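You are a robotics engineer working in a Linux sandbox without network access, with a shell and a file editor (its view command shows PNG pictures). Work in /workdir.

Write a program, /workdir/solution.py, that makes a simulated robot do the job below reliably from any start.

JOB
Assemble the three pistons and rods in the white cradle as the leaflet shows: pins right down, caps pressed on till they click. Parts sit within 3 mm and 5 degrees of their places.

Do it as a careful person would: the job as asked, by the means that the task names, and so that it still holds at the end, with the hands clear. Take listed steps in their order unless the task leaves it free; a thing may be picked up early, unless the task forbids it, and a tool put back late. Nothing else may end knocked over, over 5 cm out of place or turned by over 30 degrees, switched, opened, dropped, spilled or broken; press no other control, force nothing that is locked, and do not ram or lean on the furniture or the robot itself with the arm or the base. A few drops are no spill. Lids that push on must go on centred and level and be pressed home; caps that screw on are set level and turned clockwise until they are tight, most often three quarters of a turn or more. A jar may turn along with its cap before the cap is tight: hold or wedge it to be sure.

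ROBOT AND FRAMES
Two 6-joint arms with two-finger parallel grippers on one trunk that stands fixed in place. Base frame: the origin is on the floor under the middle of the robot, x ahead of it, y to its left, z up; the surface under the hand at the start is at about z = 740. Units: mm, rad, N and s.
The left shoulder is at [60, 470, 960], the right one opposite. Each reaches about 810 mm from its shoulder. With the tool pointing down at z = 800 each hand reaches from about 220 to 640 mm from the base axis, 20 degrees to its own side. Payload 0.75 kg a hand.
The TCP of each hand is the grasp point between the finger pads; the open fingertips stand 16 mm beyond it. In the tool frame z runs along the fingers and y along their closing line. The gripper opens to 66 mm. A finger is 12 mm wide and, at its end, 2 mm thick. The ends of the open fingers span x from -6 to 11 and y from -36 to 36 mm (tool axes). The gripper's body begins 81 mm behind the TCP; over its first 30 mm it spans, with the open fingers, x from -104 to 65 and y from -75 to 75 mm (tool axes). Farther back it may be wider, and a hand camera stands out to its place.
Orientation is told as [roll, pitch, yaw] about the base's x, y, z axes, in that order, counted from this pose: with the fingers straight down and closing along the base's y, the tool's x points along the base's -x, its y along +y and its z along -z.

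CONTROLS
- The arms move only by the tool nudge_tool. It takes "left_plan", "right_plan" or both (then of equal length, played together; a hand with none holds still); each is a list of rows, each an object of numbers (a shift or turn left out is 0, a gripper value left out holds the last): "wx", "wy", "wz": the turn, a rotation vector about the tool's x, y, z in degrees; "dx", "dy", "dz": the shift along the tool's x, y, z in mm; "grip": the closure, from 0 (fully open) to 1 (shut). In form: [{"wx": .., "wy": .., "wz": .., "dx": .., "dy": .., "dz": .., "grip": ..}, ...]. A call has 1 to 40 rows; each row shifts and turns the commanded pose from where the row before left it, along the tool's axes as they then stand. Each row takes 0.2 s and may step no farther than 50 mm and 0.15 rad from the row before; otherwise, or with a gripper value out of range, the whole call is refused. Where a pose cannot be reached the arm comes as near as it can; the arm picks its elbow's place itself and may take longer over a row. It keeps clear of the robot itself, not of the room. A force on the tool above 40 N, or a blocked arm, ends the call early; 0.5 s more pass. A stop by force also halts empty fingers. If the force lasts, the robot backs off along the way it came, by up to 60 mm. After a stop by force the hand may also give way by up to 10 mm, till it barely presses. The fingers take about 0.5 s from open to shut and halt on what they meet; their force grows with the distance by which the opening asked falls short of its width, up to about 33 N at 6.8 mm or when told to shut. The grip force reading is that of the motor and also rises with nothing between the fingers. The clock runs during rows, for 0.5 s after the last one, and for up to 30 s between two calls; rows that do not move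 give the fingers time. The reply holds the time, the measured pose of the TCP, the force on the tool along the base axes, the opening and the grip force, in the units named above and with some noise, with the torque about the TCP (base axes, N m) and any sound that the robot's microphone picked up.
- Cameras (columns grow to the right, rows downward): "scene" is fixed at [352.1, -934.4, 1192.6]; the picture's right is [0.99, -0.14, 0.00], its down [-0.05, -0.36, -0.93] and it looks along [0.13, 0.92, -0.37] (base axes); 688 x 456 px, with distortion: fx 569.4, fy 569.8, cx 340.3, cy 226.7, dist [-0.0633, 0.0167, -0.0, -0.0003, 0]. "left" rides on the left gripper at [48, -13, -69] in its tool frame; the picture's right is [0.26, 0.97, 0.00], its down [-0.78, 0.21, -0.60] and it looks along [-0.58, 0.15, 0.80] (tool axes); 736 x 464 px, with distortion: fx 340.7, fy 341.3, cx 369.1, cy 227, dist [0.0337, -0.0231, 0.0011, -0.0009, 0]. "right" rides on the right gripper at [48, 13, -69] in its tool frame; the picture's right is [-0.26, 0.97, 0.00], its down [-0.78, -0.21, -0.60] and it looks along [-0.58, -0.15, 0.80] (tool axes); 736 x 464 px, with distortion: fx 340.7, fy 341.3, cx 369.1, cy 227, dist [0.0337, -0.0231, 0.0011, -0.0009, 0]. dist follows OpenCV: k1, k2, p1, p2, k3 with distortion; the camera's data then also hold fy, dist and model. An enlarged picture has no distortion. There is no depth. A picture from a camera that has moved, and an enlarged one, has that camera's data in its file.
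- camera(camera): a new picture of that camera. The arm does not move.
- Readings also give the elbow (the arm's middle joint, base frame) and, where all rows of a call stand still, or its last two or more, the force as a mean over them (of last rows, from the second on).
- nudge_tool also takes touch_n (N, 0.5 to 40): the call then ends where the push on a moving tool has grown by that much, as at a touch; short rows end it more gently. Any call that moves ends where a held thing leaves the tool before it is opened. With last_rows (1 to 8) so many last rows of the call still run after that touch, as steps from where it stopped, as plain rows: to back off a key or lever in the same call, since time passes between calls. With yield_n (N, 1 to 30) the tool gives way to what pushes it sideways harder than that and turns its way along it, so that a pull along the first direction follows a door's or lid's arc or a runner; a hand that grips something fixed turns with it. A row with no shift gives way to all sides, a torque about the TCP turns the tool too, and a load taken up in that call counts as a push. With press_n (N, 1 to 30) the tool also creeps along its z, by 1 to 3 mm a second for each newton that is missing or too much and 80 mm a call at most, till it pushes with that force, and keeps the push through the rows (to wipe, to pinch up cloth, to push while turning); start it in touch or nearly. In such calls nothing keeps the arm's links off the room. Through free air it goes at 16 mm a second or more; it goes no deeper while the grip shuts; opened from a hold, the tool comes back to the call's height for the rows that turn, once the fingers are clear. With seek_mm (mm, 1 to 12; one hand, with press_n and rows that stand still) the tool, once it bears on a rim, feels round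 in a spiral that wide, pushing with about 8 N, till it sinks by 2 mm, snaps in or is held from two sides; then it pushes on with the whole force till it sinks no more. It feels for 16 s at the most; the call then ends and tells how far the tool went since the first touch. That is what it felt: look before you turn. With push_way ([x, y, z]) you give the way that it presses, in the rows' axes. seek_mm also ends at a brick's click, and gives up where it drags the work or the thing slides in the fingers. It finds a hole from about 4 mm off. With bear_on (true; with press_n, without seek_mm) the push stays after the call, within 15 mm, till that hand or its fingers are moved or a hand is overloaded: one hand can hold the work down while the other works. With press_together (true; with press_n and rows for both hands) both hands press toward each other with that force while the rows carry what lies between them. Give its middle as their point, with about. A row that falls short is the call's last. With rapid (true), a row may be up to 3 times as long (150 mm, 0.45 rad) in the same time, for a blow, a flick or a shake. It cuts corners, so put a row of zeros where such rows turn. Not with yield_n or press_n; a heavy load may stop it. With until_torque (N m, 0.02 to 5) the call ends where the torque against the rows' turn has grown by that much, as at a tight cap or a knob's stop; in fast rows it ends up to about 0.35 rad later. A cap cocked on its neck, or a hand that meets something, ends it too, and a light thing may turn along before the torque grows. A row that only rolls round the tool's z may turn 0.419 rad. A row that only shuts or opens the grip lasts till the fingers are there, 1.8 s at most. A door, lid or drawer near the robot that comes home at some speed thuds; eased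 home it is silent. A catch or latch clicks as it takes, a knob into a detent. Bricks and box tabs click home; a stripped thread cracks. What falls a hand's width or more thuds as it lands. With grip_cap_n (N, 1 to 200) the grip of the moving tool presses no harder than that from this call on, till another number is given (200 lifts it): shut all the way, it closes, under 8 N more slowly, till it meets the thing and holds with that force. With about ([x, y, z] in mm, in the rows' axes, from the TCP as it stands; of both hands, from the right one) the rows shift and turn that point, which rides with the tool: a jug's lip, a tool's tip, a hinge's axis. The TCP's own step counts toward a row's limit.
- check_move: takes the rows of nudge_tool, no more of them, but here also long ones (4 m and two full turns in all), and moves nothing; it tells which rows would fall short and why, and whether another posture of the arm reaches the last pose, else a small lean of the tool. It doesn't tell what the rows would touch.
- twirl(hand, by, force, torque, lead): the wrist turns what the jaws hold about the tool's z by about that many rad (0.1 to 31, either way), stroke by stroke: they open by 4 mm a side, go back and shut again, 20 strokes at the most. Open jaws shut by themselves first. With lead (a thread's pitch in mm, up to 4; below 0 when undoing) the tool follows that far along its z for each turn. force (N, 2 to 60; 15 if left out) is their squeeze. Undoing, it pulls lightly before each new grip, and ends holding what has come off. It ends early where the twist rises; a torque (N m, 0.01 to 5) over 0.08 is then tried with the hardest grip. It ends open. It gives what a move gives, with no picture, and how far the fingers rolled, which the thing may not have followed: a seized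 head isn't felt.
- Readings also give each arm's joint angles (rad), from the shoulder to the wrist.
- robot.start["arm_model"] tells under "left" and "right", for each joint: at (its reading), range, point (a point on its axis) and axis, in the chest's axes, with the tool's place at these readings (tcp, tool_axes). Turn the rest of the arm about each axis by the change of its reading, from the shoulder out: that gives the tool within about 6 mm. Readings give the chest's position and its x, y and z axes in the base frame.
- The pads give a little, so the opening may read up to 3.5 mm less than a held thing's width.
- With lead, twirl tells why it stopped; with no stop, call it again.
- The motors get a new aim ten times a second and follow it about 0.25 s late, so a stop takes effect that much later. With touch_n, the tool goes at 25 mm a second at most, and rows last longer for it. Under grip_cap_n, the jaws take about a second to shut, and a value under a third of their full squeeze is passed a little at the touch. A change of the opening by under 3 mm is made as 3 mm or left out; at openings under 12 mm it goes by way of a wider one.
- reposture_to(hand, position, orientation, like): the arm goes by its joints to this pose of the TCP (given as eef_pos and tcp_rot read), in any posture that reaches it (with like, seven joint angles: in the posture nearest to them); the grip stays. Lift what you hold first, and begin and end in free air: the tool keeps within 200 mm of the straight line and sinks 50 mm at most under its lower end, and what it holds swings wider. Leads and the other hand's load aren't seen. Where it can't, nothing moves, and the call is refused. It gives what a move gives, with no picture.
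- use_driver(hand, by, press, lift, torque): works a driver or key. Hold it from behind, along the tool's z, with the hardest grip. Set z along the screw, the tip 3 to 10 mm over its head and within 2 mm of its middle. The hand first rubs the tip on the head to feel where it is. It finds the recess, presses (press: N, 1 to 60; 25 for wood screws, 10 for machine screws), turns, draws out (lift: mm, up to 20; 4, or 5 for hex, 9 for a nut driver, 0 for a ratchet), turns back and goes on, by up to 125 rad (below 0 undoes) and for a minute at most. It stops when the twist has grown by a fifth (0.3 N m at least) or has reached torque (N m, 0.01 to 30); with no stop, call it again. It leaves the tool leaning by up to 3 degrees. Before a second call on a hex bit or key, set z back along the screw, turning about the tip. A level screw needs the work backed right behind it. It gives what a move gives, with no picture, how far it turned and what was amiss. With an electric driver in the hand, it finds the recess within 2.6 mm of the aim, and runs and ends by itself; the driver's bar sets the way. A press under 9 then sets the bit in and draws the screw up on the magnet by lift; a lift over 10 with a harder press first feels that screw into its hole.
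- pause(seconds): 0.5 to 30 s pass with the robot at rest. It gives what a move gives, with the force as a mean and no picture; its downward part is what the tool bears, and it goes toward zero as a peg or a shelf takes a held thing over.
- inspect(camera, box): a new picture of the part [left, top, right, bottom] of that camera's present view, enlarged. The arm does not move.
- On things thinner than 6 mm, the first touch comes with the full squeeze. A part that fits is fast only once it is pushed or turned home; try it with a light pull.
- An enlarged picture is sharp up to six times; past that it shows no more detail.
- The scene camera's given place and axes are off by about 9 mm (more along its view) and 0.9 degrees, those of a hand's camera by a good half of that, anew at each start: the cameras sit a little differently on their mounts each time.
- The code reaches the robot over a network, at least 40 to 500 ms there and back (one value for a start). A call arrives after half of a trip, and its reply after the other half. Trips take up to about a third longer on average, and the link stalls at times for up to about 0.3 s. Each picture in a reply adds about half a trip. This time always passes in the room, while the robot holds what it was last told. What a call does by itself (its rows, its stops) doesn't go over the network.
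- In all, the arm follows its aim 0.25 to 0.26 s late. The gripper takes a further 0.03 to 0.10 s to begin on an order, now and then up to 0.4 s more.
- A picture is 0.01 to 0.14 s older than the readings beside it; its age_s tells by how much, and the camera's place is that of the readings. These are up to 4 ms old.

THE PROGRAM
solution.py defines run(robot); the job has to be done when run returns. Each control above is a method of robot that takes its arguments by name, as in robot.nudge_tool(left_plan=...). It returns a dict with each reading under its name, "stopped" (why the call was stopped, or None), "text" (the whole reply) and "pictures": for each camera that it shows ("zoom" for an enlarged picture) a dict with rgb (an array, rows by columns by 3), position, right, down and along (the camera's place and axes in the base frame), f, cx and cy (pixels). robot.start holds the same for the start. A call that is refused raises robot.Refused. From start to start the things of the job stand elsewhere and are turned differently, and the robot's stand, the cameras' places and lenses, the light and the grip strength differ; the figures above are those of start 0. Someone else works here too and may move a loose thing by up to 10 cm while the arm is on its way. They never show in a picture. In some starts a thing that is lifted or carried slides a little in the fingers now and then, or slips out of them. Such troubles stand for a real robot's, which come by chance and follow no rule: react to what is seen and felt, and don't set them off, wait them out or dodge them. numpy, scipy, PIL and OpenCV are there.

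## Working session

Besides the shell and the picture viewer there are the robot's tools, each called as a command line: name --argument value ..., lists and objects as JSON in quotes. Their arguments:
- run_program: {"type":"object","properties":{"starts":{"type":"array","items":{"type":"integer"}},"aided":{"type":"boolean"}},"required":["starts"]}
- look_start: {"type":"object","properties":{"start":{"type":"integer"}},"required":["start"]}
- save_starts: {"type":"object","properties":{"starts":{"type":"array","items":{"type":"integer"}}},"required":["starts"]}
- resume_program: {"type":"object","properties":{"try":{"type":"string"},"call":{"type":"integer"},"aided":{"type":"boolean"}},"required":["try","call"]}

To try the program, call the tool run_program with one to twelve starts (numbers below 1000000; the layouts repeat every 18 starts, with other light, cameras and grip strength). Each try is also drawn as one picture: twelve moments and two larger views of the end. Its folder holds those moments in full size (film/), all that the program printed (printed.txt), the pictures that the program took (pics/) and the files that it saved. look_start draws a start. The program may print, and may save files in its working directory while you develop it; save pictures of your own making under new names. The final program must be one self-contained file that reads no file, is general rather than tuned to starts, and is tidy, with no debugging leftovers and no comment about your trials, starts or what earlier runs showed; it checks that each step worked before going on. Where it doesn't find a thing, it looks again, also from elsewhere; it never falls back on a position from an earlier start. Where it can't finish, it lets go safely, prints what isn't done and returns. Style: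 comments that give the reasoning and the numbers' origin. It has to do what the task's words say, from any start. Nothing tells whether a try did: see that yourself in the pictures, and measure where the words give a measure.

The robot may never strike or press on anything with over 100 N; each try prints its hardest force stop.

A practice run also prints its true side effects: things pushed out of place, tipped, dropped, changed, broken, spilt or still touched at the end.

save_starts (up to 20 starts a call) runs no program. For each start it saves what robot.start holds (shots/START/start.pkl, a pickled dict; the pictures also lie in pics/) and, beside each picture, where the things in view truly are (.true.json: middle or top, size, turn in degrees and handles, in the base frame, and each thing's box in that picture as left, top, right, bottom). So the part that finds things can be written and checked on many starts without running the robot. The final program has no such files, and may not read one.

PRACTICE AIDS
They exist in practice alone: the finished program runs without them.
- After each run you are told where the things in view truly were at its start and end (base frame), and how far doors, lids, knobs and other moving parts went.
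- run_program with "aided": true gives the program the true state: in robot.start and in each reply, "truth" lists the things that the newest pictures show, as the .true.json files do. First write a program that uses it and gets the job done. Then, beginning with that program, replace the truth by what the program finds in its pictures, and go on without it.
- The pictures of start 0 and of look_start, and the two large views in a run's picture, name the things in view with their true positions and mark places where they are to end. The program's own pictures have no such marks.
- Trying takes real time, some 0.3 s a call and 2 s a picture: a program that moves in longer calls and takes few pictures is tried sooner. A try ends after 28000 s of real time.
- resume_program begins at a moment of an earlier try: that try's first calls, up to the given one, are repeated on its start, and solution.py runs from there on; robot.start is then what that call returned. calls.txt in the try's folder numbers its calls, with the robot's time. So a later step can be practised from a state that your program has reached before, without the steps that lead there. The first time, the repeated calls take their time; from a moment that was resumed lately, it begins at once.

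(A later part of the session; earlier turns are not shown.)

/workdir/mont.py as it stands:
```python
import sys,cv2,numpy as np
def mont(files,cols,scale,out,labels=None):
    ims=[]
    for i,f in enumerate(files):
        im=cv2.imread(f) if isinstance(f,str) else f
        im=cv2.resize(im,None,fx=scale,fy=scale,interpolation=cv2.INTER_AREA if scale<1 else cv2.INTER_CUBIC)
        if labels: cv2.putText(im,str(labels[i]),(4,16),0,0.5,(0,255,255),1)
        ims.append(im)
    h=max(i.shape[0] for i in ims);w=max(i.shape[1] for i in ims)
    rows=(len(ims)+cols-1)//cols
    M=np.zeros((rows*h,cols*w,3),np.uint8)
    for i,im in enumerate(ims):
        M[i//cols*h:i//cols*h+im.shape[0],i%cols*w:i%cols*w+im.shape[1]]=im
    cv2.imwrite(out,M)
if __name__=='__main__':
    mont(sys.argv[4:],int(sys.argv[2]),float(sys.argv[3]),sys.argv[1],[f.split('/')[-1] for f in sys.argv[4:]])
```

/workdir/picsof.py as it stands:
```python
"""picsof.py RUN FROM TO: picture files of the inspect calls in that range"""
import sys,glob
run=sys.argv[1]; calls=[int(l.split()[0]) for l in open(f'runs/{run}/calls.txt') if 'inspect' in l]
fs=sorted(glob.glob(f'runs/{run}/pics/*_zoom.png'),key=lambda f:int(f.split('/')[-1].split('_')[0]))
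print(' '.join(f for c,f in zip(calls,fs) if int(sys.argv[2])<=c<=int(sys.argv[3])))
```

```bash
cd /workdir; cat sol/d_vision.py
```

```text
# ------------------------------------------------------------------------------------------------------- fitting shapes
# Everything is measured by laying a model's edges on the edges in a picture.

class View:
    """A picture without distortion."""

    def __init__(self, picture):
        self.rgb = np.asarray(picture["rgb"], np.float32)
        self.f, self.centre = float(picture["f"]), np.array([picture["cx"], picture["cy"]], float)
        self.size = np.array(self.rgb.shape[1::-1])
        self.blurs = {}

    def project(self, P):
        return self.f * P[..., :2] / np.maximum(P[..., 2:], 1.0) + self.centre

    def rays(self, uv):
        return np.c_[(uv - self.centre) / self.f, np.ones(len(uv))]

    def grid(self):
        """Every third pixel: colours by row and column, and their places as one list."""
        rgb = self.blurred(1)[::3, ::3]
        return rgb, 3.0 * np.indices(rgb.shape[:2]).reshape(2, -1).T[:, ::-1]

    def inside(self, uv, margin=3):
        return ((uv > margin) & (uv < self.size - 1 - margin)).all(-1)

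    def blurred(self, stride):
        if stride not in self.blurs:
            self.blurs[stride] = cv2.GaussianBlur(self.rgb, (0, 0), 0.8 * stride)
        return self.blurs[stride]

    def sample(self, uv, stride):
        u, v = np.moveaxis(uv.astype(np.float32), -1, 0)
        return cv2.remap(self.blurred(stride), u, v, cv2.INTER_LINEAR, borderMode=cv2.BORDER_REPLICATE)


class Shot:
    """The views from one place of a camera, and the fingers that stand in them."""

    def __init__(self, at, views, fingers):
        self.pose, self.views, self.fingers = at, views, fingers

    def placed(self, bodies):
        """The bodies as (model, pose in the camera's axes); the fingers come last."""
        return [(b.model, inv(self.pose) @ b.pose) for b in bodies] + [self.fingers]

    def ring(self, at, radius):
        """Points of a circle round a pose's z axis, in the camera's axes."""
        return apply(inv(self.pose) @ at, laid(arc(radius), 2, 0))

    def tone(self, at, radius):
        """The logarithms of the colours along such a circle."""
        view = self.views[-1]
        return np.log(view.sample(view.project(self.ring(at, radius))[None], 1)[0] + 7)


def cast(placed, rays):
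    """Depth, material, normal and index of what each ray meets first; where it meets nothing, the table."""
    n = len(rays)
    depth, stuff, normal, owner = np.full(n, 1e4), np.full(n, WOOD), np.zeros((n, 3)), np.full(n, -1)
    ways = rays / np.linalg.norm(rays, axis=1, keepdims=True)
    for k, (model, T) in enumerate(placed):
        mine = np.flatnonzero(np.linalg.norm(np.cross(ways, apply(T, model.middle)), axis=1) < model.radius)
        if not len(mine):
            continue
        P, N = apply(T, model.tris), model.normal @ T[:3, :3].T
        off = (N * P[:, 0]).sum(1)
        facing = np.flatnonzero((off < 0) & (P[..., 2].max(1) > 1))
        walls = np.cross(np.roll(P[facing], 1, 1), P[facing]).astype(np.float32)
        R = rays[mine].astype(np.float32)
        r, t = np.nonzero((R @ walls[:, 0].T <= 0) & (R @ walls[:, 1].T <= 0) & (R @ walls[:, 2].T <= 0))
        r, t = mine[r], facing[t]
        z = off[t] / np.minimum((rays[r] * N[t]).sum(1), -1e-9)
        order = np.argsort(-z)
        order = order[z[order] < depth[r[order]]]
        r, t = r[order], t[order]
        depth[r], stuff[r], normal[r], owner[r] = z[order], model.stuff[t], N[t], k
    return depth, stuff, normal, owner


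class Outline:
    """Points on those edges of placed[k] that show in a view, with the material on either side."""

    def __init__(self, view, placed, k, most=400):
        model, T = placed[k]
        A, B = apply(T, model.start), apply(T, model.start + model.piece)
        front = np.einsum("ij,ikj->ik", inv(T)[:3, 3] - model.start, model.flanks) > 0
        ua, ub = view.project(A), view.project(B)
        drawn = ((front[:, 0] != front[:, 1]) | (model.sharp & front[:, 0])) & (A[:, 2] > 15)
        length = np.linalg.norm(ub - ua, axis=1) * drawn * (view.inside(ua) | view.inside(ub))
        run = np.cumsum(length)
        step = max(3.0, run[-1] / (2 * most))
        marks = np.arange(step / 2, run[-1], step)
        i = np.searchsorted(run, marks)
        P = model.start[i] + model.piece[i] * (1 - (run[i] - marks) / length[i])[:, None]
        uv, z = view.project(apply(T, P)), apply(T, P)[:, 2]
        across = (ub - ua)[i][:, ::-1] * (1, -1) / length[i][:, None]
        hits = cast(placed, view.rays(np.r_[uv, uv - across, uv + across]))
        depth, stuff, normal, owner = (a.reshape(3, len(P), *a.shape[1:]) for a in hits)
        # Where two solids of a model meet flush there is nothing to see.
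        flush = ((stuff[1] == stuff[2]) & ((normal[1] * normal[2]).sum(1) > 0.85)
                 & (np.abs(depth[1] - depth[2]) < 2 + 8 * z / view.f))
        seen = view.inside(uv, 6) & (depth[0] > z - 0.4) & (owner[1:] == k).any(0) & ~flush
        self.points, self.across, self.stuff = P[seen], across[seen], stuff[1:, seen].T
        self.border = (owner[1] != owner[2])[seen]
        self.shown = seen.sum() * step * np.median(z) / view.f if seen.any() else 0.0     # mm of edge


def likeness(rgb, stuff):
    """How well colours suit materials, 0 to 1; by hue wherever light and exposure may change."""
    total = rgb.sum(-1) + 12
    warm, green = (rgb[..., 0] - rgb[..., 2]) / total, (rgb[..., 1] - rgb[..., 0]) / total
    grey = ramp(warm, 0.22, 0.15) * ramp(green, -0.12, -0.06)
    table = {WOOD: ramp(total, 60, 140) * (0.5 + 0.5 * ramp(warm, 0.06, 0.12)), WHITE: grey * ramp(total, 150, 250),
             GREEN: ramp(green, 0.02, 0.08), IRON: 0.3 + 0.7 * grey, COPPER: ramp(warm, 0.02, 0.15),
             SHINY: np.ones_like(warm), BLACK: ramp(total, 520, 350), BROWN: ramp(warm, 0.08, 0.16),
             FINGER: ramp(total, 360, 260)}
    return np.choose(np.broadcast_to(stuff, warm.shape), [table[k] for k in sorted(table)])


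def colour_steps():
    """For each pair of materials, the way that the colour goes from one to the other; zero where it's not sure."""
    usual = {WOOD: (190, 140, 95), WHITE: (230, 222, 195), GREEN: (55, 120, 95), IRON: (90, 86, 88),
             COPPER: (170, 95, 40), BLACK: (25, 22, 20), BROWN: (105, 62, 38), FINGER: (35, 30, 25)}
    steps = np.zeros((9, 9, 3))
    for a, b in itertools.product(usual, repeat=2):
        steps[a, b] = np.subtract(usual[b], usual[a])
    for warm in (WOOD, BROWN, COPPER):      # iron may shine brighter than these, but never warmer
        steps[IRON, warm], steps[warm, IRON] = (1, 0, -1), (-1, 0, 1)
    for dark in (BLACK, FINGER):
        steps[dark, SHINY], steps[SHINY, dark] = 1, -1
    return steps


STEPS = colour_steps()


def match(view, outline, uv, sigma):
    """For each outline point, how many pixels across it the likeliest edge lies, and its worth from 0 to 1."""
    stride = 1 if sigma < 4 else 2 if sigma < 10 else 4
    reach = int(np.ceil(2.5 * sigma / stride)) + 2
    offsets = np.arange(-reach - 3, reach + 4) * stride
    line = uv[:, None] + offsets[None, :, None] * outline.across[:, None]
    I = view.sample(line, stride)
    slope = (I[:, 4:-2] - I[:, 2:-4]) / 2
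    a, b = outline.stuff.T
    strength = np.linalg.norm(slope, axis=2) * ((slope * STEPS[a, b][:, None]).sum(2) >= 0)
    suits = likeness(I[:, :-6], a[:, None]) * likeness(I[:, 6:], b[:, None]) * view.inside(line[:, 3:-3])
    lo, mid, hi = strength[:, :-2], strength[:, 1:-1], strength[:, 2:]
    # The grain of the pictures gives slopes of up to about 2.5 grey levels a pixel.
    worth = ((mid >= lo) & (mid > hi) & (mid > 2.5)) * mid / (mid + 8) * suits[:, 1:-1]
    offsets = offsets[4:-4]
    i, j = np.arange(len(uv)), np.argmax(worth * np.exp(-0.5 * (offsets / (sigma + 0.5)) ** 2), 1)
    peak = 0.5 * (lo - hi)[i, j] / np.minimum((lo - 2 * mid + hi)[i, j], -1e-6)
    return offsets[j] + stride * np.clip(peak, -0.5, 0.5), worth[i, j]


class Fit:
    """Moves a camera and bodies till the modelled edges lie on the pictured ones.

    loose: {shot or body: how far off it may be, as a spread or covariance in its own axes}; marks: bodies that
    stay, but whose edges hold the camera; scene: all bodies, for what hides what; reach: how far off the edges may
    lie, in mm. Afterwards, by body: share (of its visible edges that were found) and shown (mm of them); by shot or
    body: doubt (the covariance of its pose). A right pose has a share of 0.6 to 0.9, as some edges have no contrast;
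    a wrong one finds about 0.35 by chance.
    """

    def __init__(self, shot, loose, marks, scene, reach):
        self.slot = {item: slice(6 * i, 6 * i + 6) for i, item in enumerate(loose)}
        first = {item: item.pose for item in loose}
        prior = np.linalg.inv(block_diag(*(c if c.ndim == 2 else np.diag(c ** 2) for c in loose.values())))
        traced = [b for b in scene if b in loose or b in marks]
        # The search narrows by a third each round, to the 0.2 mm by which the models' sharp edges are off.
        rounds = int(np.log(reach / 0.2) / 0.4) + 3
        for n in range(rounds):
            if n in (0, rounds // 2, rounds - 2):
                outlines = [(shot, view, body, Outline(view, shot.placed(scene), scene.index(body)))
                            for view in shot.views for body in traced]
                outlines = [o for o in outlines if len(o[3].points) >= 5]
            rows = [self.rows(*o, max(0.2, reach * np.exp(-0.4 * n))) for o in outlines]
            J, r, worth = (np.concatenate(a) for a in zip(*rows, (np.zeros((0, len(prior))), [], [])))
            off, x = np.concatenate([gap(first[item], item.pose) for item in loose]), np.zeros(len(prior))
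            for _ in range(5):
                # Wrong matches lose their weight; ten neighbouring points count as one measurement.
                weight = worth / (1 + 2 * (r - J @ x) ** 2) ** 2 / 10
                info = J.T @ (J * weight[:, None])
                x = np.linalg.solve(info + prior, J.T @ (weight * r) - prior @ off)
            for item in loose:
                item.pose = item.pose @ twist(x[self.slot[item]])
        covariance = np.linalg.inv(info + prior)
        self.doubt = {item: covariance[s, s] for item, s in self.slot.items()}
        self.shown, found = {b: 0.0 for b in traced}, {b: 0.0 for b in traced}
        for (_, _, body, outline), (J, r, worth) in zip(outlines, rows):
            self.shown[body] += outline.shown
            found[body] += outline.shown * np.mean((worth > 0.15) & (np.abs(r - J @ x) < 1.5))
        self.share = {b: found[b] / max(self.shown[b], 1e-9) for b in traced}
        self.outlines, self.last = outlines, rows  # dev

    def rows(self, shot, view, body, outline, reach):
        """One outline's equations, in units of the search's width."""
        T = inv(shot.pose) @ body.pose
        P, n = apply(T, outline.points), outline.across
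        sigma = np.clip(reach * view.f / np.median(P[:, 2]), 0.8, 40)
        r, worth = match(view, outline, view.project(P), sigma)
        g = view.f / P[:, 2:] * np.c_[n, -(n * P[:, :2]).sum(1) / P[:, 2]]
        J = np.zeros((len(P), 6 * len(self.slot)))
        if shot in self.slot:
            J[:, self.slot[shot]] = -np.c_[g, np.cross(P, g)]
        if body in self.slot:
            g = g @ T[:3, :3]
            J[:, self.slot[body]] = np.c_[g, np.cross(outline.points, g)]
        return J / sigma, r / sigma, worth


def search(shot, model, poses, reach, scene=(), keep=4, blur=1.2, heed=np.ones((1, 1))):
    """Slides the model, at each of the poses, up to reach mm across the shot's last view; the best few poses.

    An edge counts for a place as far as it runs the same way as the model's edge, and against it where it
    crosses, so that clutter adds up to nothing. The picture is shrunk to pixels of a 40th of the model's radius, and
    its edges are smeared over blur of these, which has to be the more the rougher the poses are. heed is a map of
    how much the edges count.
    """
    view, others = shot.views[-1], shot.placed(scene)
    depth = apply(inv(shot.pose) @ poses[0], model.middle)[2]
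    scale = np.clip(40 * depth / (view.f * model.radius), 0.02, 1)
    small = cv2.GaussianBlur(cv2.resize(view.rgb, None, fx=scale, fy=scale, interpolation=cv2.INTER_AREA), (0, 0), 0.7)
    slope = (cv2.Sobel(small, -1, 1, 0) + 1j * cv2.Sobel(small, -1, 0, 1)) / 8
    field = (slope ** 2).sum(2)
    field = field / (np.abs(field) + 60) * cv2.resize(heed, field.shape[::-1])
    m = int(reach * view.f * scale / max(depth, 20)) + 1
    field = np.pad(cv2.GaussianBlur(np.dstack([field.real, field.imag]).astype(np.float32), (0, 0), blur),
                   ((m + 1, m + 1), (m + 1, m + 1), (0, 0)))
    found = []
    for T in poses:
        local = inv(shot.pose) @ T
        outline = Outline(view, [(model, local)] + others, 0, 150)
        if len(outline.points) < 15:
            continue
        uv = np.round((view.project(apply(local, outline.points)) + 0.5) * scale - 0.5).astype(int) + 1
        way = (outline.across @ (1, 1j)) ** 2 * np.where(outline.border, 1.0, 0.5)
        score = sum(field[v:v + 2 * m + 1, u:u + 2 * m + 1] @ np.float32([w.real, w.imag])
                    for (u, v), w in zip(uv, way))
        v, u = np.unravel_index(np.argmax(score), score.shape)
        middle = apply(local, model.middle)
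        slide = np.array([u - m, v - m, 0]) / scale * middle[2] / view.f
        found.append((score[v, u] / np.sqrt(len(uv)), shot.pose @ shift(*slide) @ local))
    return [T for _, T in sorted(found, key=lambda f: -f[0])[:keep]]
```

```bash
cd /workdir; python3 mont.py /tmp/a.png 3 0.6 $(python3 picsof.py 077_start215 676 693); n=$(wc -l < runs/077_start220/calls.txt); echo $n; ls runs/077_start220/film; python3 mont.py /tmp/b.png 3 0.6 $(python3 picsof.py 077_start220 $((n-75)) $n)
```

```text
997
00_0s.png
01_38s.png
02_77s.png
03_122s.png
04_180s.png
05_263s.png
06_436s.png
07_600s.png
08_781s.png
09_921s.png
10_1078s.png
11_1218s.png
```

View /tmp/a.png

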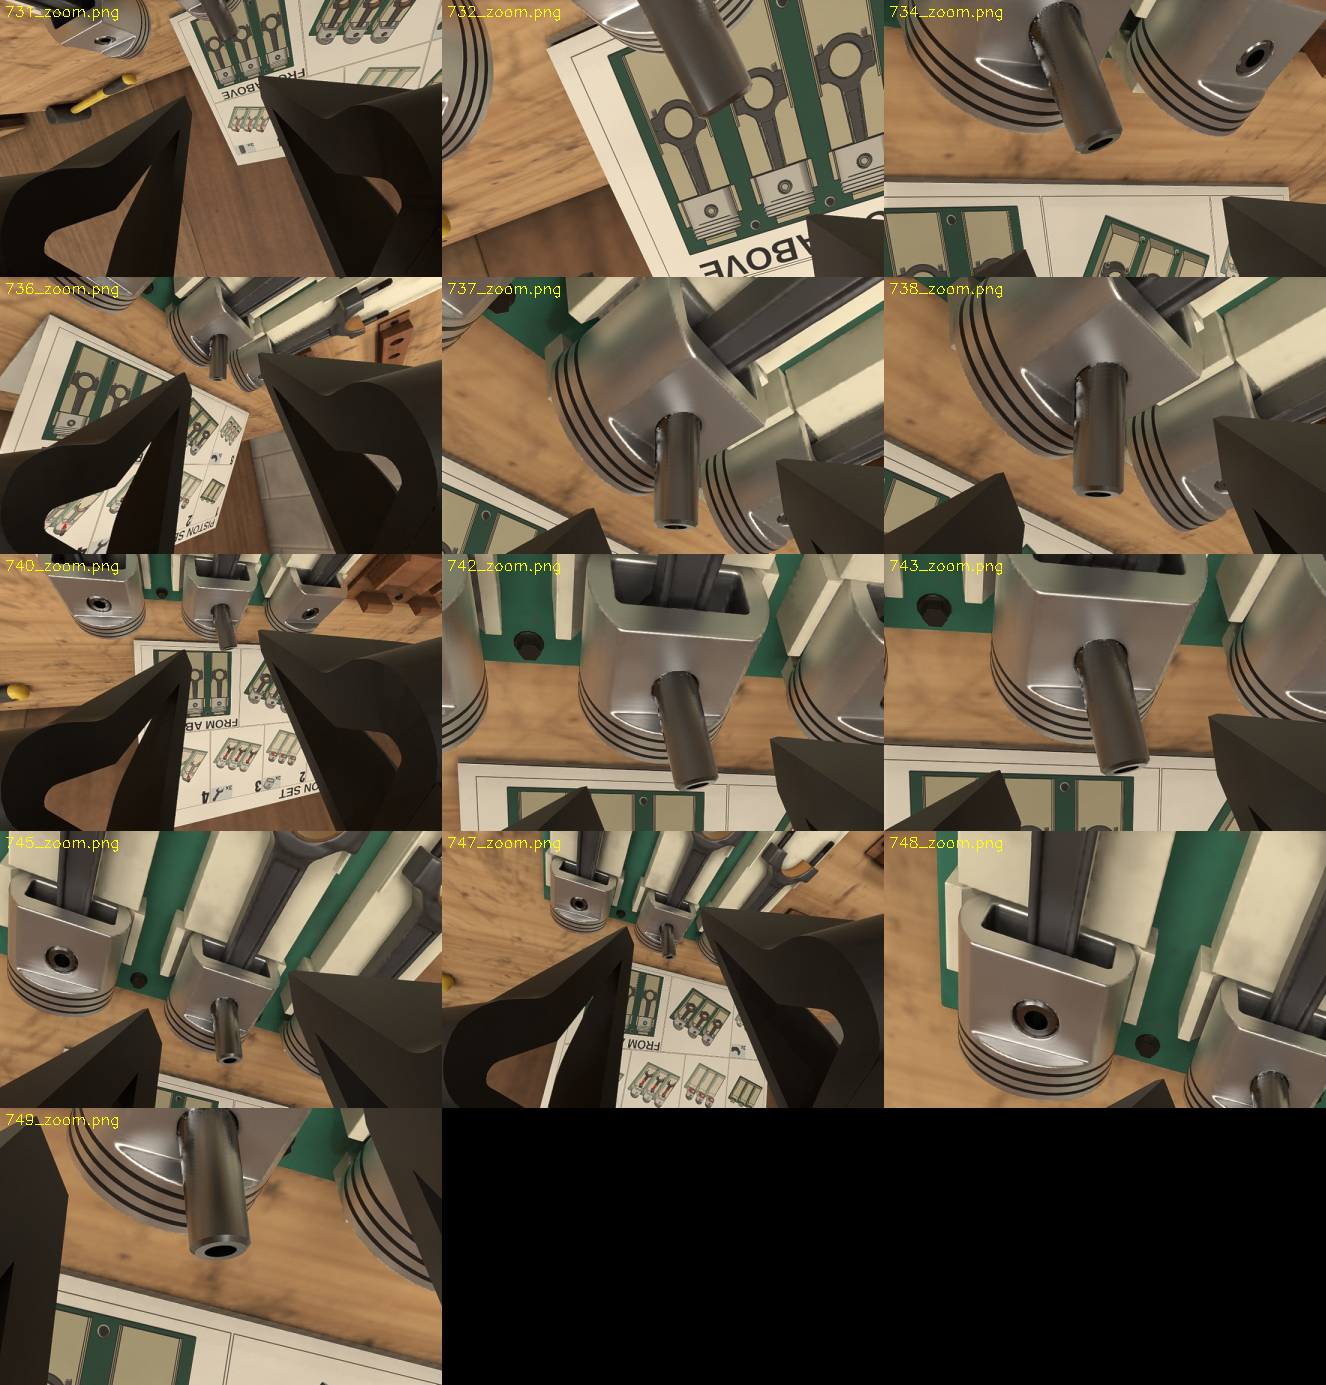

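View /tmp/b.png

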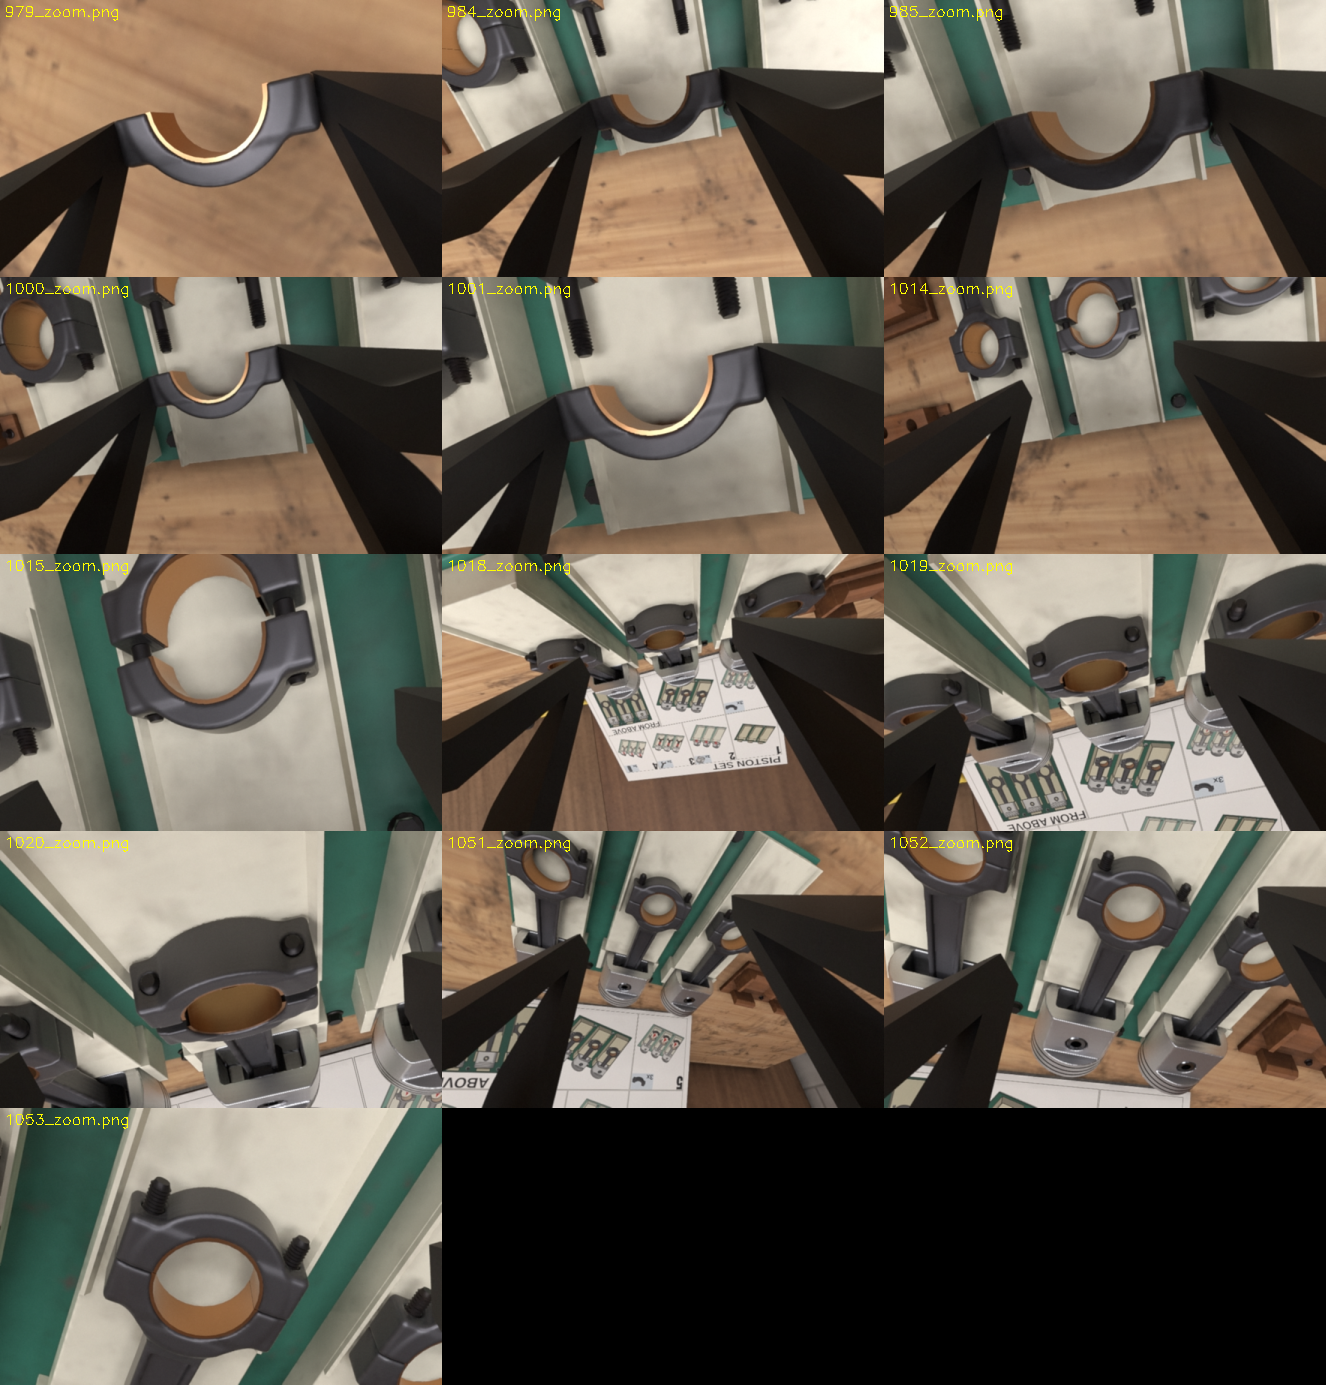

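```bash
cd /workdir; cat > t61.py <<'E'
import json,glob,numpy as np
for s in sorted(glob.glob('shots/*'),key=lambda s:int(s.split('/')[-1]))[:20]:
    f=glob.glob(s+'/pics/*scene*.true.json')[0]; d=json.load(open(f)); things=d if isinstance(d,list) else d.get('things',d)
    if s.endswith('/0'): print(json.dumps(things)[:2500])
E
python3 t61.py; cat sol/e_arm.py | sed -n 1,273p; sed -n 1,162p sol/a_geometry.py | grep -n "def \|\"\"\""
```

```text
[{"name": "piston", "centre": [571.0, 422.0, 779.0], "size": [58.0, 52.0, 58.0], "yaw": -83.0, "tilt": 0, "foot_top_z": [750.0, 808.0], "box": [336, 165, 363, 187]}, {"name": "connecting rod", "centre": [641.0, -169.0, 748.0], "size": [55.0, 17.0, 138.0], "yaw": -83.0, "tilt": 90, "foot_top_z": [740.0, 757.0], "box": [406, 288, 494, 318]}, {"name": "gudgeon pin", "centre": [445.0, 344.0, 763.0], "size": [15.0, 15.0, 38.0], "yaw": -83.0, "tilt": 0, "foot_top_z": [744.0, 781.0], "box": [298, 186, 305, 198]}, {"name": "piston", "centre": [582.0, 332.0, 779.0], "size": [58.0, 52.0, 58.0], "yaw": -83.0, "tilt": 0, "foot_top_z": [750.0, 808.0], "box": [346, 174, 375, 199]}, {"name": "connecting rod", "centre": [696.0, -252.0, 748.0], "size": [55.0, 17.0, 138.0], "yaw": -97.0, "tilt": 90, "foot_top_z": [740.0, 757.0], "box": [456, 311, 554, 341]}, {"name": "gudgeon pin", "centre": [451.0, 296.0, 763.0], "size": [15.0, 15.0, 38.0], "yaw": -83.0, "tilt": 0, "foot_top_z": [744.0, 781.0], "box": [303, 193, 309, 205]}, {"name": "piston", "centre": [593.0, 243.0, 779.0], "size": [58.0, 52.0, 58.0], "yaw": -83.0, "tilt": 0, "foot_top_z": [750.0, 808.0], "box": [357, 186, 387, 212]}, {"name": "connecting rod", "centre": [640.0, -374.0, 748.0], "size": [55.0, 17.0, 138.0], "yaw": -62.0, "tilt": 90, "foot_top_z": [740.0, 757.0], "box": [452, 354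, 543, 414]}, {"name": "gudgeon pin", "centre": [457.0, 249.0, 763.0], "size": [15.0, 15.0, 38.0], "yaw": -83.0, "tilt": 0, "foot_top_z": [744.0, 781.0], "box": [307, 200, 314, 212]}, {"name": "big-end cap", "centre": [388.0, -166.0, 748.0], "size": [55.0, 17.0, 23.0], "yaw": -94.0, "tilt": 90, "foot_top_z": [740.0, 757.0], "box": [283, 299, 299, 325]}, {"name": "big-end cap", "centre": [579.0, -249.0, 748.0], "size": [55.0, 17.0, 23.0], "yaw": -90.0, "tilt": 90, "foot_top_z": [740.0, 757.0], "box": [420, 316, 443, 346]}, {"name": "big-end cap", "centre": [518.0, -374.0, 748.0], "size": [55.0, 17.0, 23.0], "yaw": -107.0, "tilt": 90, "foot_top_z": [740.0, 757.0], "box": [400, 371, 421, 411]}]
# -------------------------------------------------------------------------------------------------------------- one arm

class Trouble(Exception):
    """A step went wrong in a way that a new look and a new try may mend."""


# By how much a joint comes to rest beside its aim (rad): sag, and friction against the way it last went. These are
# the means of slow moves to and fro; each arm goes on to learn its own.
SAG = np.array([0, 22, 7, 0, 2, 0]) / 1000
FRICTION = np.array([5.5, 16, 7, 3, 2, 4]) / 1000
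STIFFNESS = np.array([80, 250, 250, 45, 90, 30]) * 1000     # N mm a radian: the joints' torque over their lag in pushes
TIP = np.array([4.2, 0, 15.6])          # between the fingers' ends, in the tool's axes
CORNER = np.array([-0.7, 0, 15.6])      # of their ends, the one that leads when the camera is on the low side


def camera_pose(picture):
    axes = np.c_[picture["right"], picture["down"], picture["along"]]
    return pose(Rotation.from_matrix(axes).as_matrix(), picture["position"])


class Arm:
    """Takes and tells true poses: the readings are off by an angle at each joint, which calibrate() finds."""

    def __init__(self, cell, name):
        self.cell, self.name, self.side = cell, name, SIDE[name]
        self.lens = cell.robot.start["pictures"][name]
        self.mount = inv(self.read_pose()) @ camera_pose(self.lens)
        self.offset, self.way = np.zeros(6), np.zeros(6)    # way: in which each joint went last
        self.ahead = np.zeros(3)                            # by how much the tool has fallen short of its last steps
        self.sag, self.friction = SAG.copy(), FRICTION.copy()
        self.load = self.hold = None                        # the part in the fingers, and its pose in the tool's axes
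        self.source = None                                  # the tool's pose when it gripped that part
        self.aim = self.read_joints() - self.sag            # the commanded joint angles
        self.hands = {}

    def read(self, what):
        return self.cell.reading[f"{self.name}_{what}"]

    def read_pose(self):
        return pose(Rotation.from_euler("xyz", self.read("tcp_rot")).as_matrix() @ DOWN, self.read("eef_pos"))

    def read_joints(self):
        """From the pose, which reads ten times finer than the joints' own readings."""
        return backward(self.side, self.read_pose())

    @property
    def joints(self):
        return self.read_joints() + self.offset

    @property
    def tool(self):
        return forward(self.side, self.joints)

    @property
    def opening(self):
        return self.read("gripper_width")

    def hand(self, opening=None):
        """Models of the fingers alone and of the whole hand."""
        opening = round(2 * (self.opening if opening is None else opening)) / 2
        if opening not in self.hands:
            self.hands[opening] = Model(finger_solids(opening)), hand_model(self.side, opening)
        return self.hands[opening]

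    def body(self):
        return Body(self.hand()[1], self.tool)

    def ease(self, T):
        """How far (rad) the joints at this pose stay from their limits and from a straight elbow or wrist."""
        q = (backward(self.side, T) - self.offset).T
        elbow = q[2] + min(0, self.offset[2]) - BEND
        return np.min([elbow, q[4], 2.2 - q[4], 0.2 + 4 * (1.22 - q[1]), 2.2 - abs(q[3]), 3.05 - abs(q[5])], axis=0)

    # ----------------------------------------------------------------------------------------------------------- moving

    def take_up(self):
        """Sets the commanded pose outright to where the arm is; rows are only steps from it."""
        self.aim = self.read_joints() - self.sag
        self.way[:] = 0
        T = forward(self.side, self.aim)
        turn = Rotation.from_matrix(T[:3, :3] @ DOWN).as_euler("xyz")
        self.cell.call("reposture_to", hand=self.name, position=T[:3, 3].tolist(), orientation=turn.tolist())

    def send(self, aims, grip=None):
        """Commands these joint aims, one row each; steps that might be too long for a row are split."""
        aims = [q for a, b in zip([self.aim, *aims], aims)
                for q in np.linspace(a, b, int(distance(*(forward(self.side, e) for e in (a, b))) / 40) + 2)[1:]]
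        for first in range(0, len(aims), 40):
            batch = aims[first:first + 40]
            poses = [forward(self.side, q) for q in [self.aim, *batch]]
            steps = [gap(A, B) * spread(1, 180 / np.pi) for A, B in zip(poses, poses[1:])]
            rows = [dict(zip(("dx", "dy", "dz", "wx", "wy", "wz"), step.round(5).tolist())) for step in steps]
            if grip is not None:
                rows[0]["grip"] = float(grip)
            reply = self.cell.call("nudge_tool", **{self.name + "_plan": rows})
            stopped = reply["stopped"] or "out of reach" * ("out of reach" in reply["text"])
            self.aim = batch[-1]
            if self.load:
                self.load.pose = self.tool @ self.hold
            if stopped:
                self.take_up()
                raise Trouble(f"the {self.name} arm was stopped: {stopped}")

    def open_to(self, opening):
        self.send([self.aim], grip=1 - opening / 66)

    def bend(self, q, force, point):
        """By how much the joints' aims must lead for the tool to bear with a force at one of its points."""
        return force @ jacobian(self.side, q, apply(forward(self.side, q), point))[:3] / STIFFNESS

    def neutral(self, q):
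        """The aim at which the joints, with the load that they carry, would stay at q even without friction."""
        aim = q - self.offset - self.sag
        if self.load:
            aim = aim + self.bend(q, np.array([0, 0, self.load.kind.weight]), apply(self.hold, self.load.kind.centre))
        return aim

    def relax(self):
        """Takes all push off the tool, which then stays where it is when the fingers open."""
        neutral = self.neutral(self.joints)
        if (np.abs(self.aim - neutral) > self.friction + 0.01).any():
            self.send([neutral + np.clip(self.aim - neutral, -0.5 * self.friction, 0.5 * self.friction)])

    def follow(self, path, speed):
        """Goes through true joint vectors, at up to speed mm a row, easing in and out."""
        start = self.joints
        path = np.array([start, *path])
        poses = [forward(self.side, q) for q in path]
        legs = [distance(A, B) + 1e-6 for A, B in zip(poses, poses[1:])]
        run = np.r_[0, np.cumsum(legs)]
        n = int(np.ceil(1.6 * run[-1] / speed))
        marks = run[-1] * (1 - np.cos(np.pi * np.arange(n + 1) / n)) / 2
        rows = np.array([np.interp(marks, run, column) for column in path.T]).T
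        aims, self.ahead = [], np.zeros(3)
        for step, q in zip(np.diff(rows, axis=0), rows[1:]):
            self.way = np.clip(self.way + step / 0.001, -1, 1)
            aims.append(self.neutral(q) + self.way * self.friction)
        self.send(aims)
        # What the joints that went far enough fell short by tells their sag at this posture.
        moved_far = np.abs(path[-1] - path[max(0, len(path) - 4)]) > 0.02
        self.sag += 0.5 * moved_far * np.clip(self.joints - path[-1], -0.01, 0.01) * (SAG > 0.005)

    def line(self, A, B):
        """True joint vectors along the straight line from one tool pose to another."""
        x, n = gap(A, B), int(distance(A, B) / 10) + 1
        return [backward(self.side, A @ twist(x * i / n)) for i in range(1, n + 1)]

    def glide(self, goal, speed=12):
        self.follow(self.line(self.tool, goal), speed)

    @property
    def axes(self):
        """Outward along the arm, to the left of that, and up."""
        return rz(-self.side * self.joints[0])

    def step(self, by, turn=0.0, point=TIP):
        """Shifts the command along those axes, and turns it about the upright through a point of the tool.

        Where the waist has to turn back, most of its play is added.
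        """
        T = forward(self.side, self.aim)
        pivot = shift(*apply(T, point))
        T = shift(*self.axes @ by) @ pivot @ pose(rz(turn)) @ inv(pivot) @ T
        waist = backward(self.side, T)[0] - self.aim[0]
        way = np.sign(waist) if abs(waist) > 0.0005 else self.way[0]
        play = 0.75 * (way - self.way[0]) * self.friction[0] * np.linalg.norm(self.tool[:3, 3] - shoulder(self.side))
        self.way[0], before = way, apply(self.tool, point)
        self.send([backward(self.side, shift(*self.axes @ (0, -self.side * play, 0)) @ T)])
        self.ahead = self.ahead + by - (apply(self.tool, point) - before) @ self.axes

    def creep(self, goal, point=TIP, within=0.8, give=8.0, swing=0.03):
        """Takes a point of the tool straight to where a pose has it, in checked steps of 3 mm; gives what is left.

        The commanded turn takes effect in steps of about 8 mrad, which shake the fingers by a millimetre or two, so
        the heading is mended only where it is off by more than swing. Where the command has run ahead by give mm,
        the tool touches something, and goes no farther that way; give may have a number for each of the axes.
        """
        def left():
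            return (apply(goal, point) - apply(self.tool, point)) @ axes

        axes = self.axes
        whole = left()
        for _ in range(int(np.linalg.norm(whole) / 3) + 8):
            before = left()
            beyond = max(0, before @ unit(whole) - 3)
            miss = before - beyond * unit(whole)
            # Shoulder and elbow have 20 and 6 mm of play at the fingers: turning them back does more harm than good.
            way = np.sign([whole[0] + 3, -self.side * self.way[0], whole[2] - 3])
            due = (miss * way > within * np.array([0.5, 0.5, 1.2])) | (np.abs(miss) > (2.5, 1.2 * within, 4))
            due[:2] &= np.linalg.norm(miss[:2]) > within
            # A lead counts by the push that it makes, and the waist is the softest joint by far. A stretched arm,
            # though, pushes with up to 5 N a millimetre; that shows in the force, as friction alone reads under 20 N.
            bearing = np.linalg.norm(self.read("ft_force")) > 21
            due &= self.ahead * (1.2, 0.6, 1) * np.sign(miss) < np.minimum(give, 2.0 if bearing else np.inf)
            turn = logr((goal @ inv(self.tool))[:3, :3])[2]
            turn *= 0.7 * (abs(turn) > (swing if beyond else 2 * swing))
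            if not (due.any() or turn and not beyond):
                break
            step = due * miss * (1.0 if beyond else 0.7)
            self.step(step, turn, point)
            NOTE('  creep', step, round(1000 * turn), left() @ axes.T, round(1000 * logr((goal @ inv(self.tool))[:3, :3])[2]), self.ahead, ((self.aim - self.read_joints()) * 1000).round(), 'F', self.read('ft_force'))
        return axes @ left()

    def descend(self, goal, point=TIP, within=0.8, give=8.0, plumb=0):
        """Comes down on a pose steeply from the near side, so that no joint has to turn back on the last stretch.

        The tool arrives up to 6 mm aside. Where there is less room, it lines up first and goes the last plumb mm
        straight down.
        """
        axes, above = rz(-self.side * backward(self.side, goal)[0]), shift(z=plumb) @ goal
        side = np.sign((self.tool[:3, 3] - goal[:3, 3]) @ axes[:, 1] + 1e-9)
        far, near = (shift(*axes @ (-r, t * side, z)) @ above for r, t, z in ((8, 6, 18), (3, 2.5, 9)))
        self.follow(self.line(self.tool, far) + self.line(far, near), 12)
        if plumb:
            self.creep(shift(*-axes[:, 0]) @ above, point, 1.5, give)
        return self.creep(goal, point, within, give)

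    def press(self, way, point, most, done):
        """Pushes along a way, harder by 2 N at each step, till the function done says so or the force is reached.

        The waist is several times softer at the fingers than the other joints, so merely aiming beyond the work
        would push askew: each joint's aim leads by what its own share of the force takes.
        """
        start = self.tool
        for force in np.arange(2, most + 1, 2):
            if done() or np.linalg.norm(self.read("ft_force")) > 37:    # at 40 N the robot stops by itself
                break
            gone = (apply(self.tool, point) - apply(start, point)) @ way
            q = backward(self.side, shift(*way * gone) @ start)
            lead = self.bend(q, force * way, point)
            if abs(lead[0]) > 0.1:
                # At 0.13 rad of lag the robot takes the arm for blocked, so a harder push runs more along the arm.
                aside = self.bend(q, np.cross((0, 0, 1), way), point)
                lead -= aside * (lead[0] - 0.1 * np.sign(lead[0])) / aside[0]
            self.send([self.neutral(q) + lead])
            NOTE('press', force, 'gone', apply(self.tool, point) - apply(start, point), 'F', self.read('ft_force'), 'dq', ((self.aim - self.read_joints()) * 1000).round(), self.cell.heard)
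        self.way[:] = 0
        self.relax()

    # ---------------------------------------------------------------------------------------------------------- looking

    def shoot(self, *targets):
        """A view for each target (a place and how many mm across it), or else the whole view."""
        camera, lens = self.tool @ self.mount, self.lens
        size = np.array(lens["rgb"].shape[1::-1])
        boxes = []
        for place, across in targets or [(apply(camera, (0, 0, 1)), 9)]:
            P = apply(inv(camera), place)
            # Enlarging shows more detail up to six times.
            half = size / 2 * np.clip(across * lens["f"] / max(P[2], 1) / size[1], 1 / 6, 1)
            middle = np.clip(lens["f"] * P[:2] / max(P[2], 1) + (lens["cx"], lens["cy"]), half, size - half)
            box = [int(v) for v in (*(middle - half), *(middle + half))]
            if box not in boxes:
                boxes.append(box)
        views = [View(self.cell.call("inspect", camera=self.name, box=box)["pictures"]["zoom"]) for box in boxes]
        return Shot(camera, views, (self.hand()[0], inv(self.mount)))

    def sight(self, target, azimuth, tilt, away):
        """The tool pose that shows a place in the upper part of the picture, which the fingers leave free."""
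        R = lean(azimuth, tilt)
        ray = self.mount[:3, :3] @ (0, -0.34, 0.94)
        return pose(R, target - R @ (self.mount[:3, 3] + away * ray))

    def slant(self, at):
        """The angle between the camera's line of sight to a pose and that pose's z axis."""
        return np.arccos(abs(unit((inv(at) @ self.tool @ self.mount)[:3, 3])[2]))

    def bearing(self, place):
        """The azimuth of a place from this arm's shoulder."""
        way = np.asarray(place) - shoulder(self.side)
        return np.arctan2(way[1], way[0])


1:"""Assembles three pistons and rods in the white cradle, in the leaflet's order: pistons, rods, pins, caps.
9:"""
26:def unit(v):
30:def rotv(v):
34:def logr(R):
38:def rx(a):
42:def ry(a):
46:def rz(a):
50:def pose(R=None, p=(0, 0, 0)):
58:def shift(x=0.0, y=0.0, z=0.0):
62:def inv(T):
66:def apply(T, P):
70:def twist(x):
74:def gap(A, B):
75:    """The twist that takes pose A to pose B."""
80:def distance(A, B):
81:    """Between two poses; a turn counts as a shift at 300 mm from its axis."""
85:def adjoint(T):
86:    """Turns a twist in the axes of T into the same motion in the axes that T is given in."""
91:def heading(T):
95:def lean(azimuth, tilt):
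96:    """Tool axes with the fingers tilted from straight down towards an azimuth, the camera on the low side."""
100:def ramp(value, lo, hi):
104:def spread(mm, rad):
105:    """Standard deviations of a twist; each of the two may be one number or three."""
109:def lying(T, across, up, tilt, yaw):
110:    """The covariance, in its own axes, of a pose that is held in height and tilt by what it lies on."""
124:def shoulder(side):
128:def chain(side, q):
129:    """The tool's pose, and each joint's axis and a point on it."""
140:def forward(side, q):
144:def jacobian(side, q, point):
145:    """Shift of a point on the tool and turn of the tool (base axes) for each joint's radian."""
150:def backward(side, T):
151:    """Joint angles for a tool pose, or a stack of them, elbow up; out of reach, the elbow comes out straight."""
```

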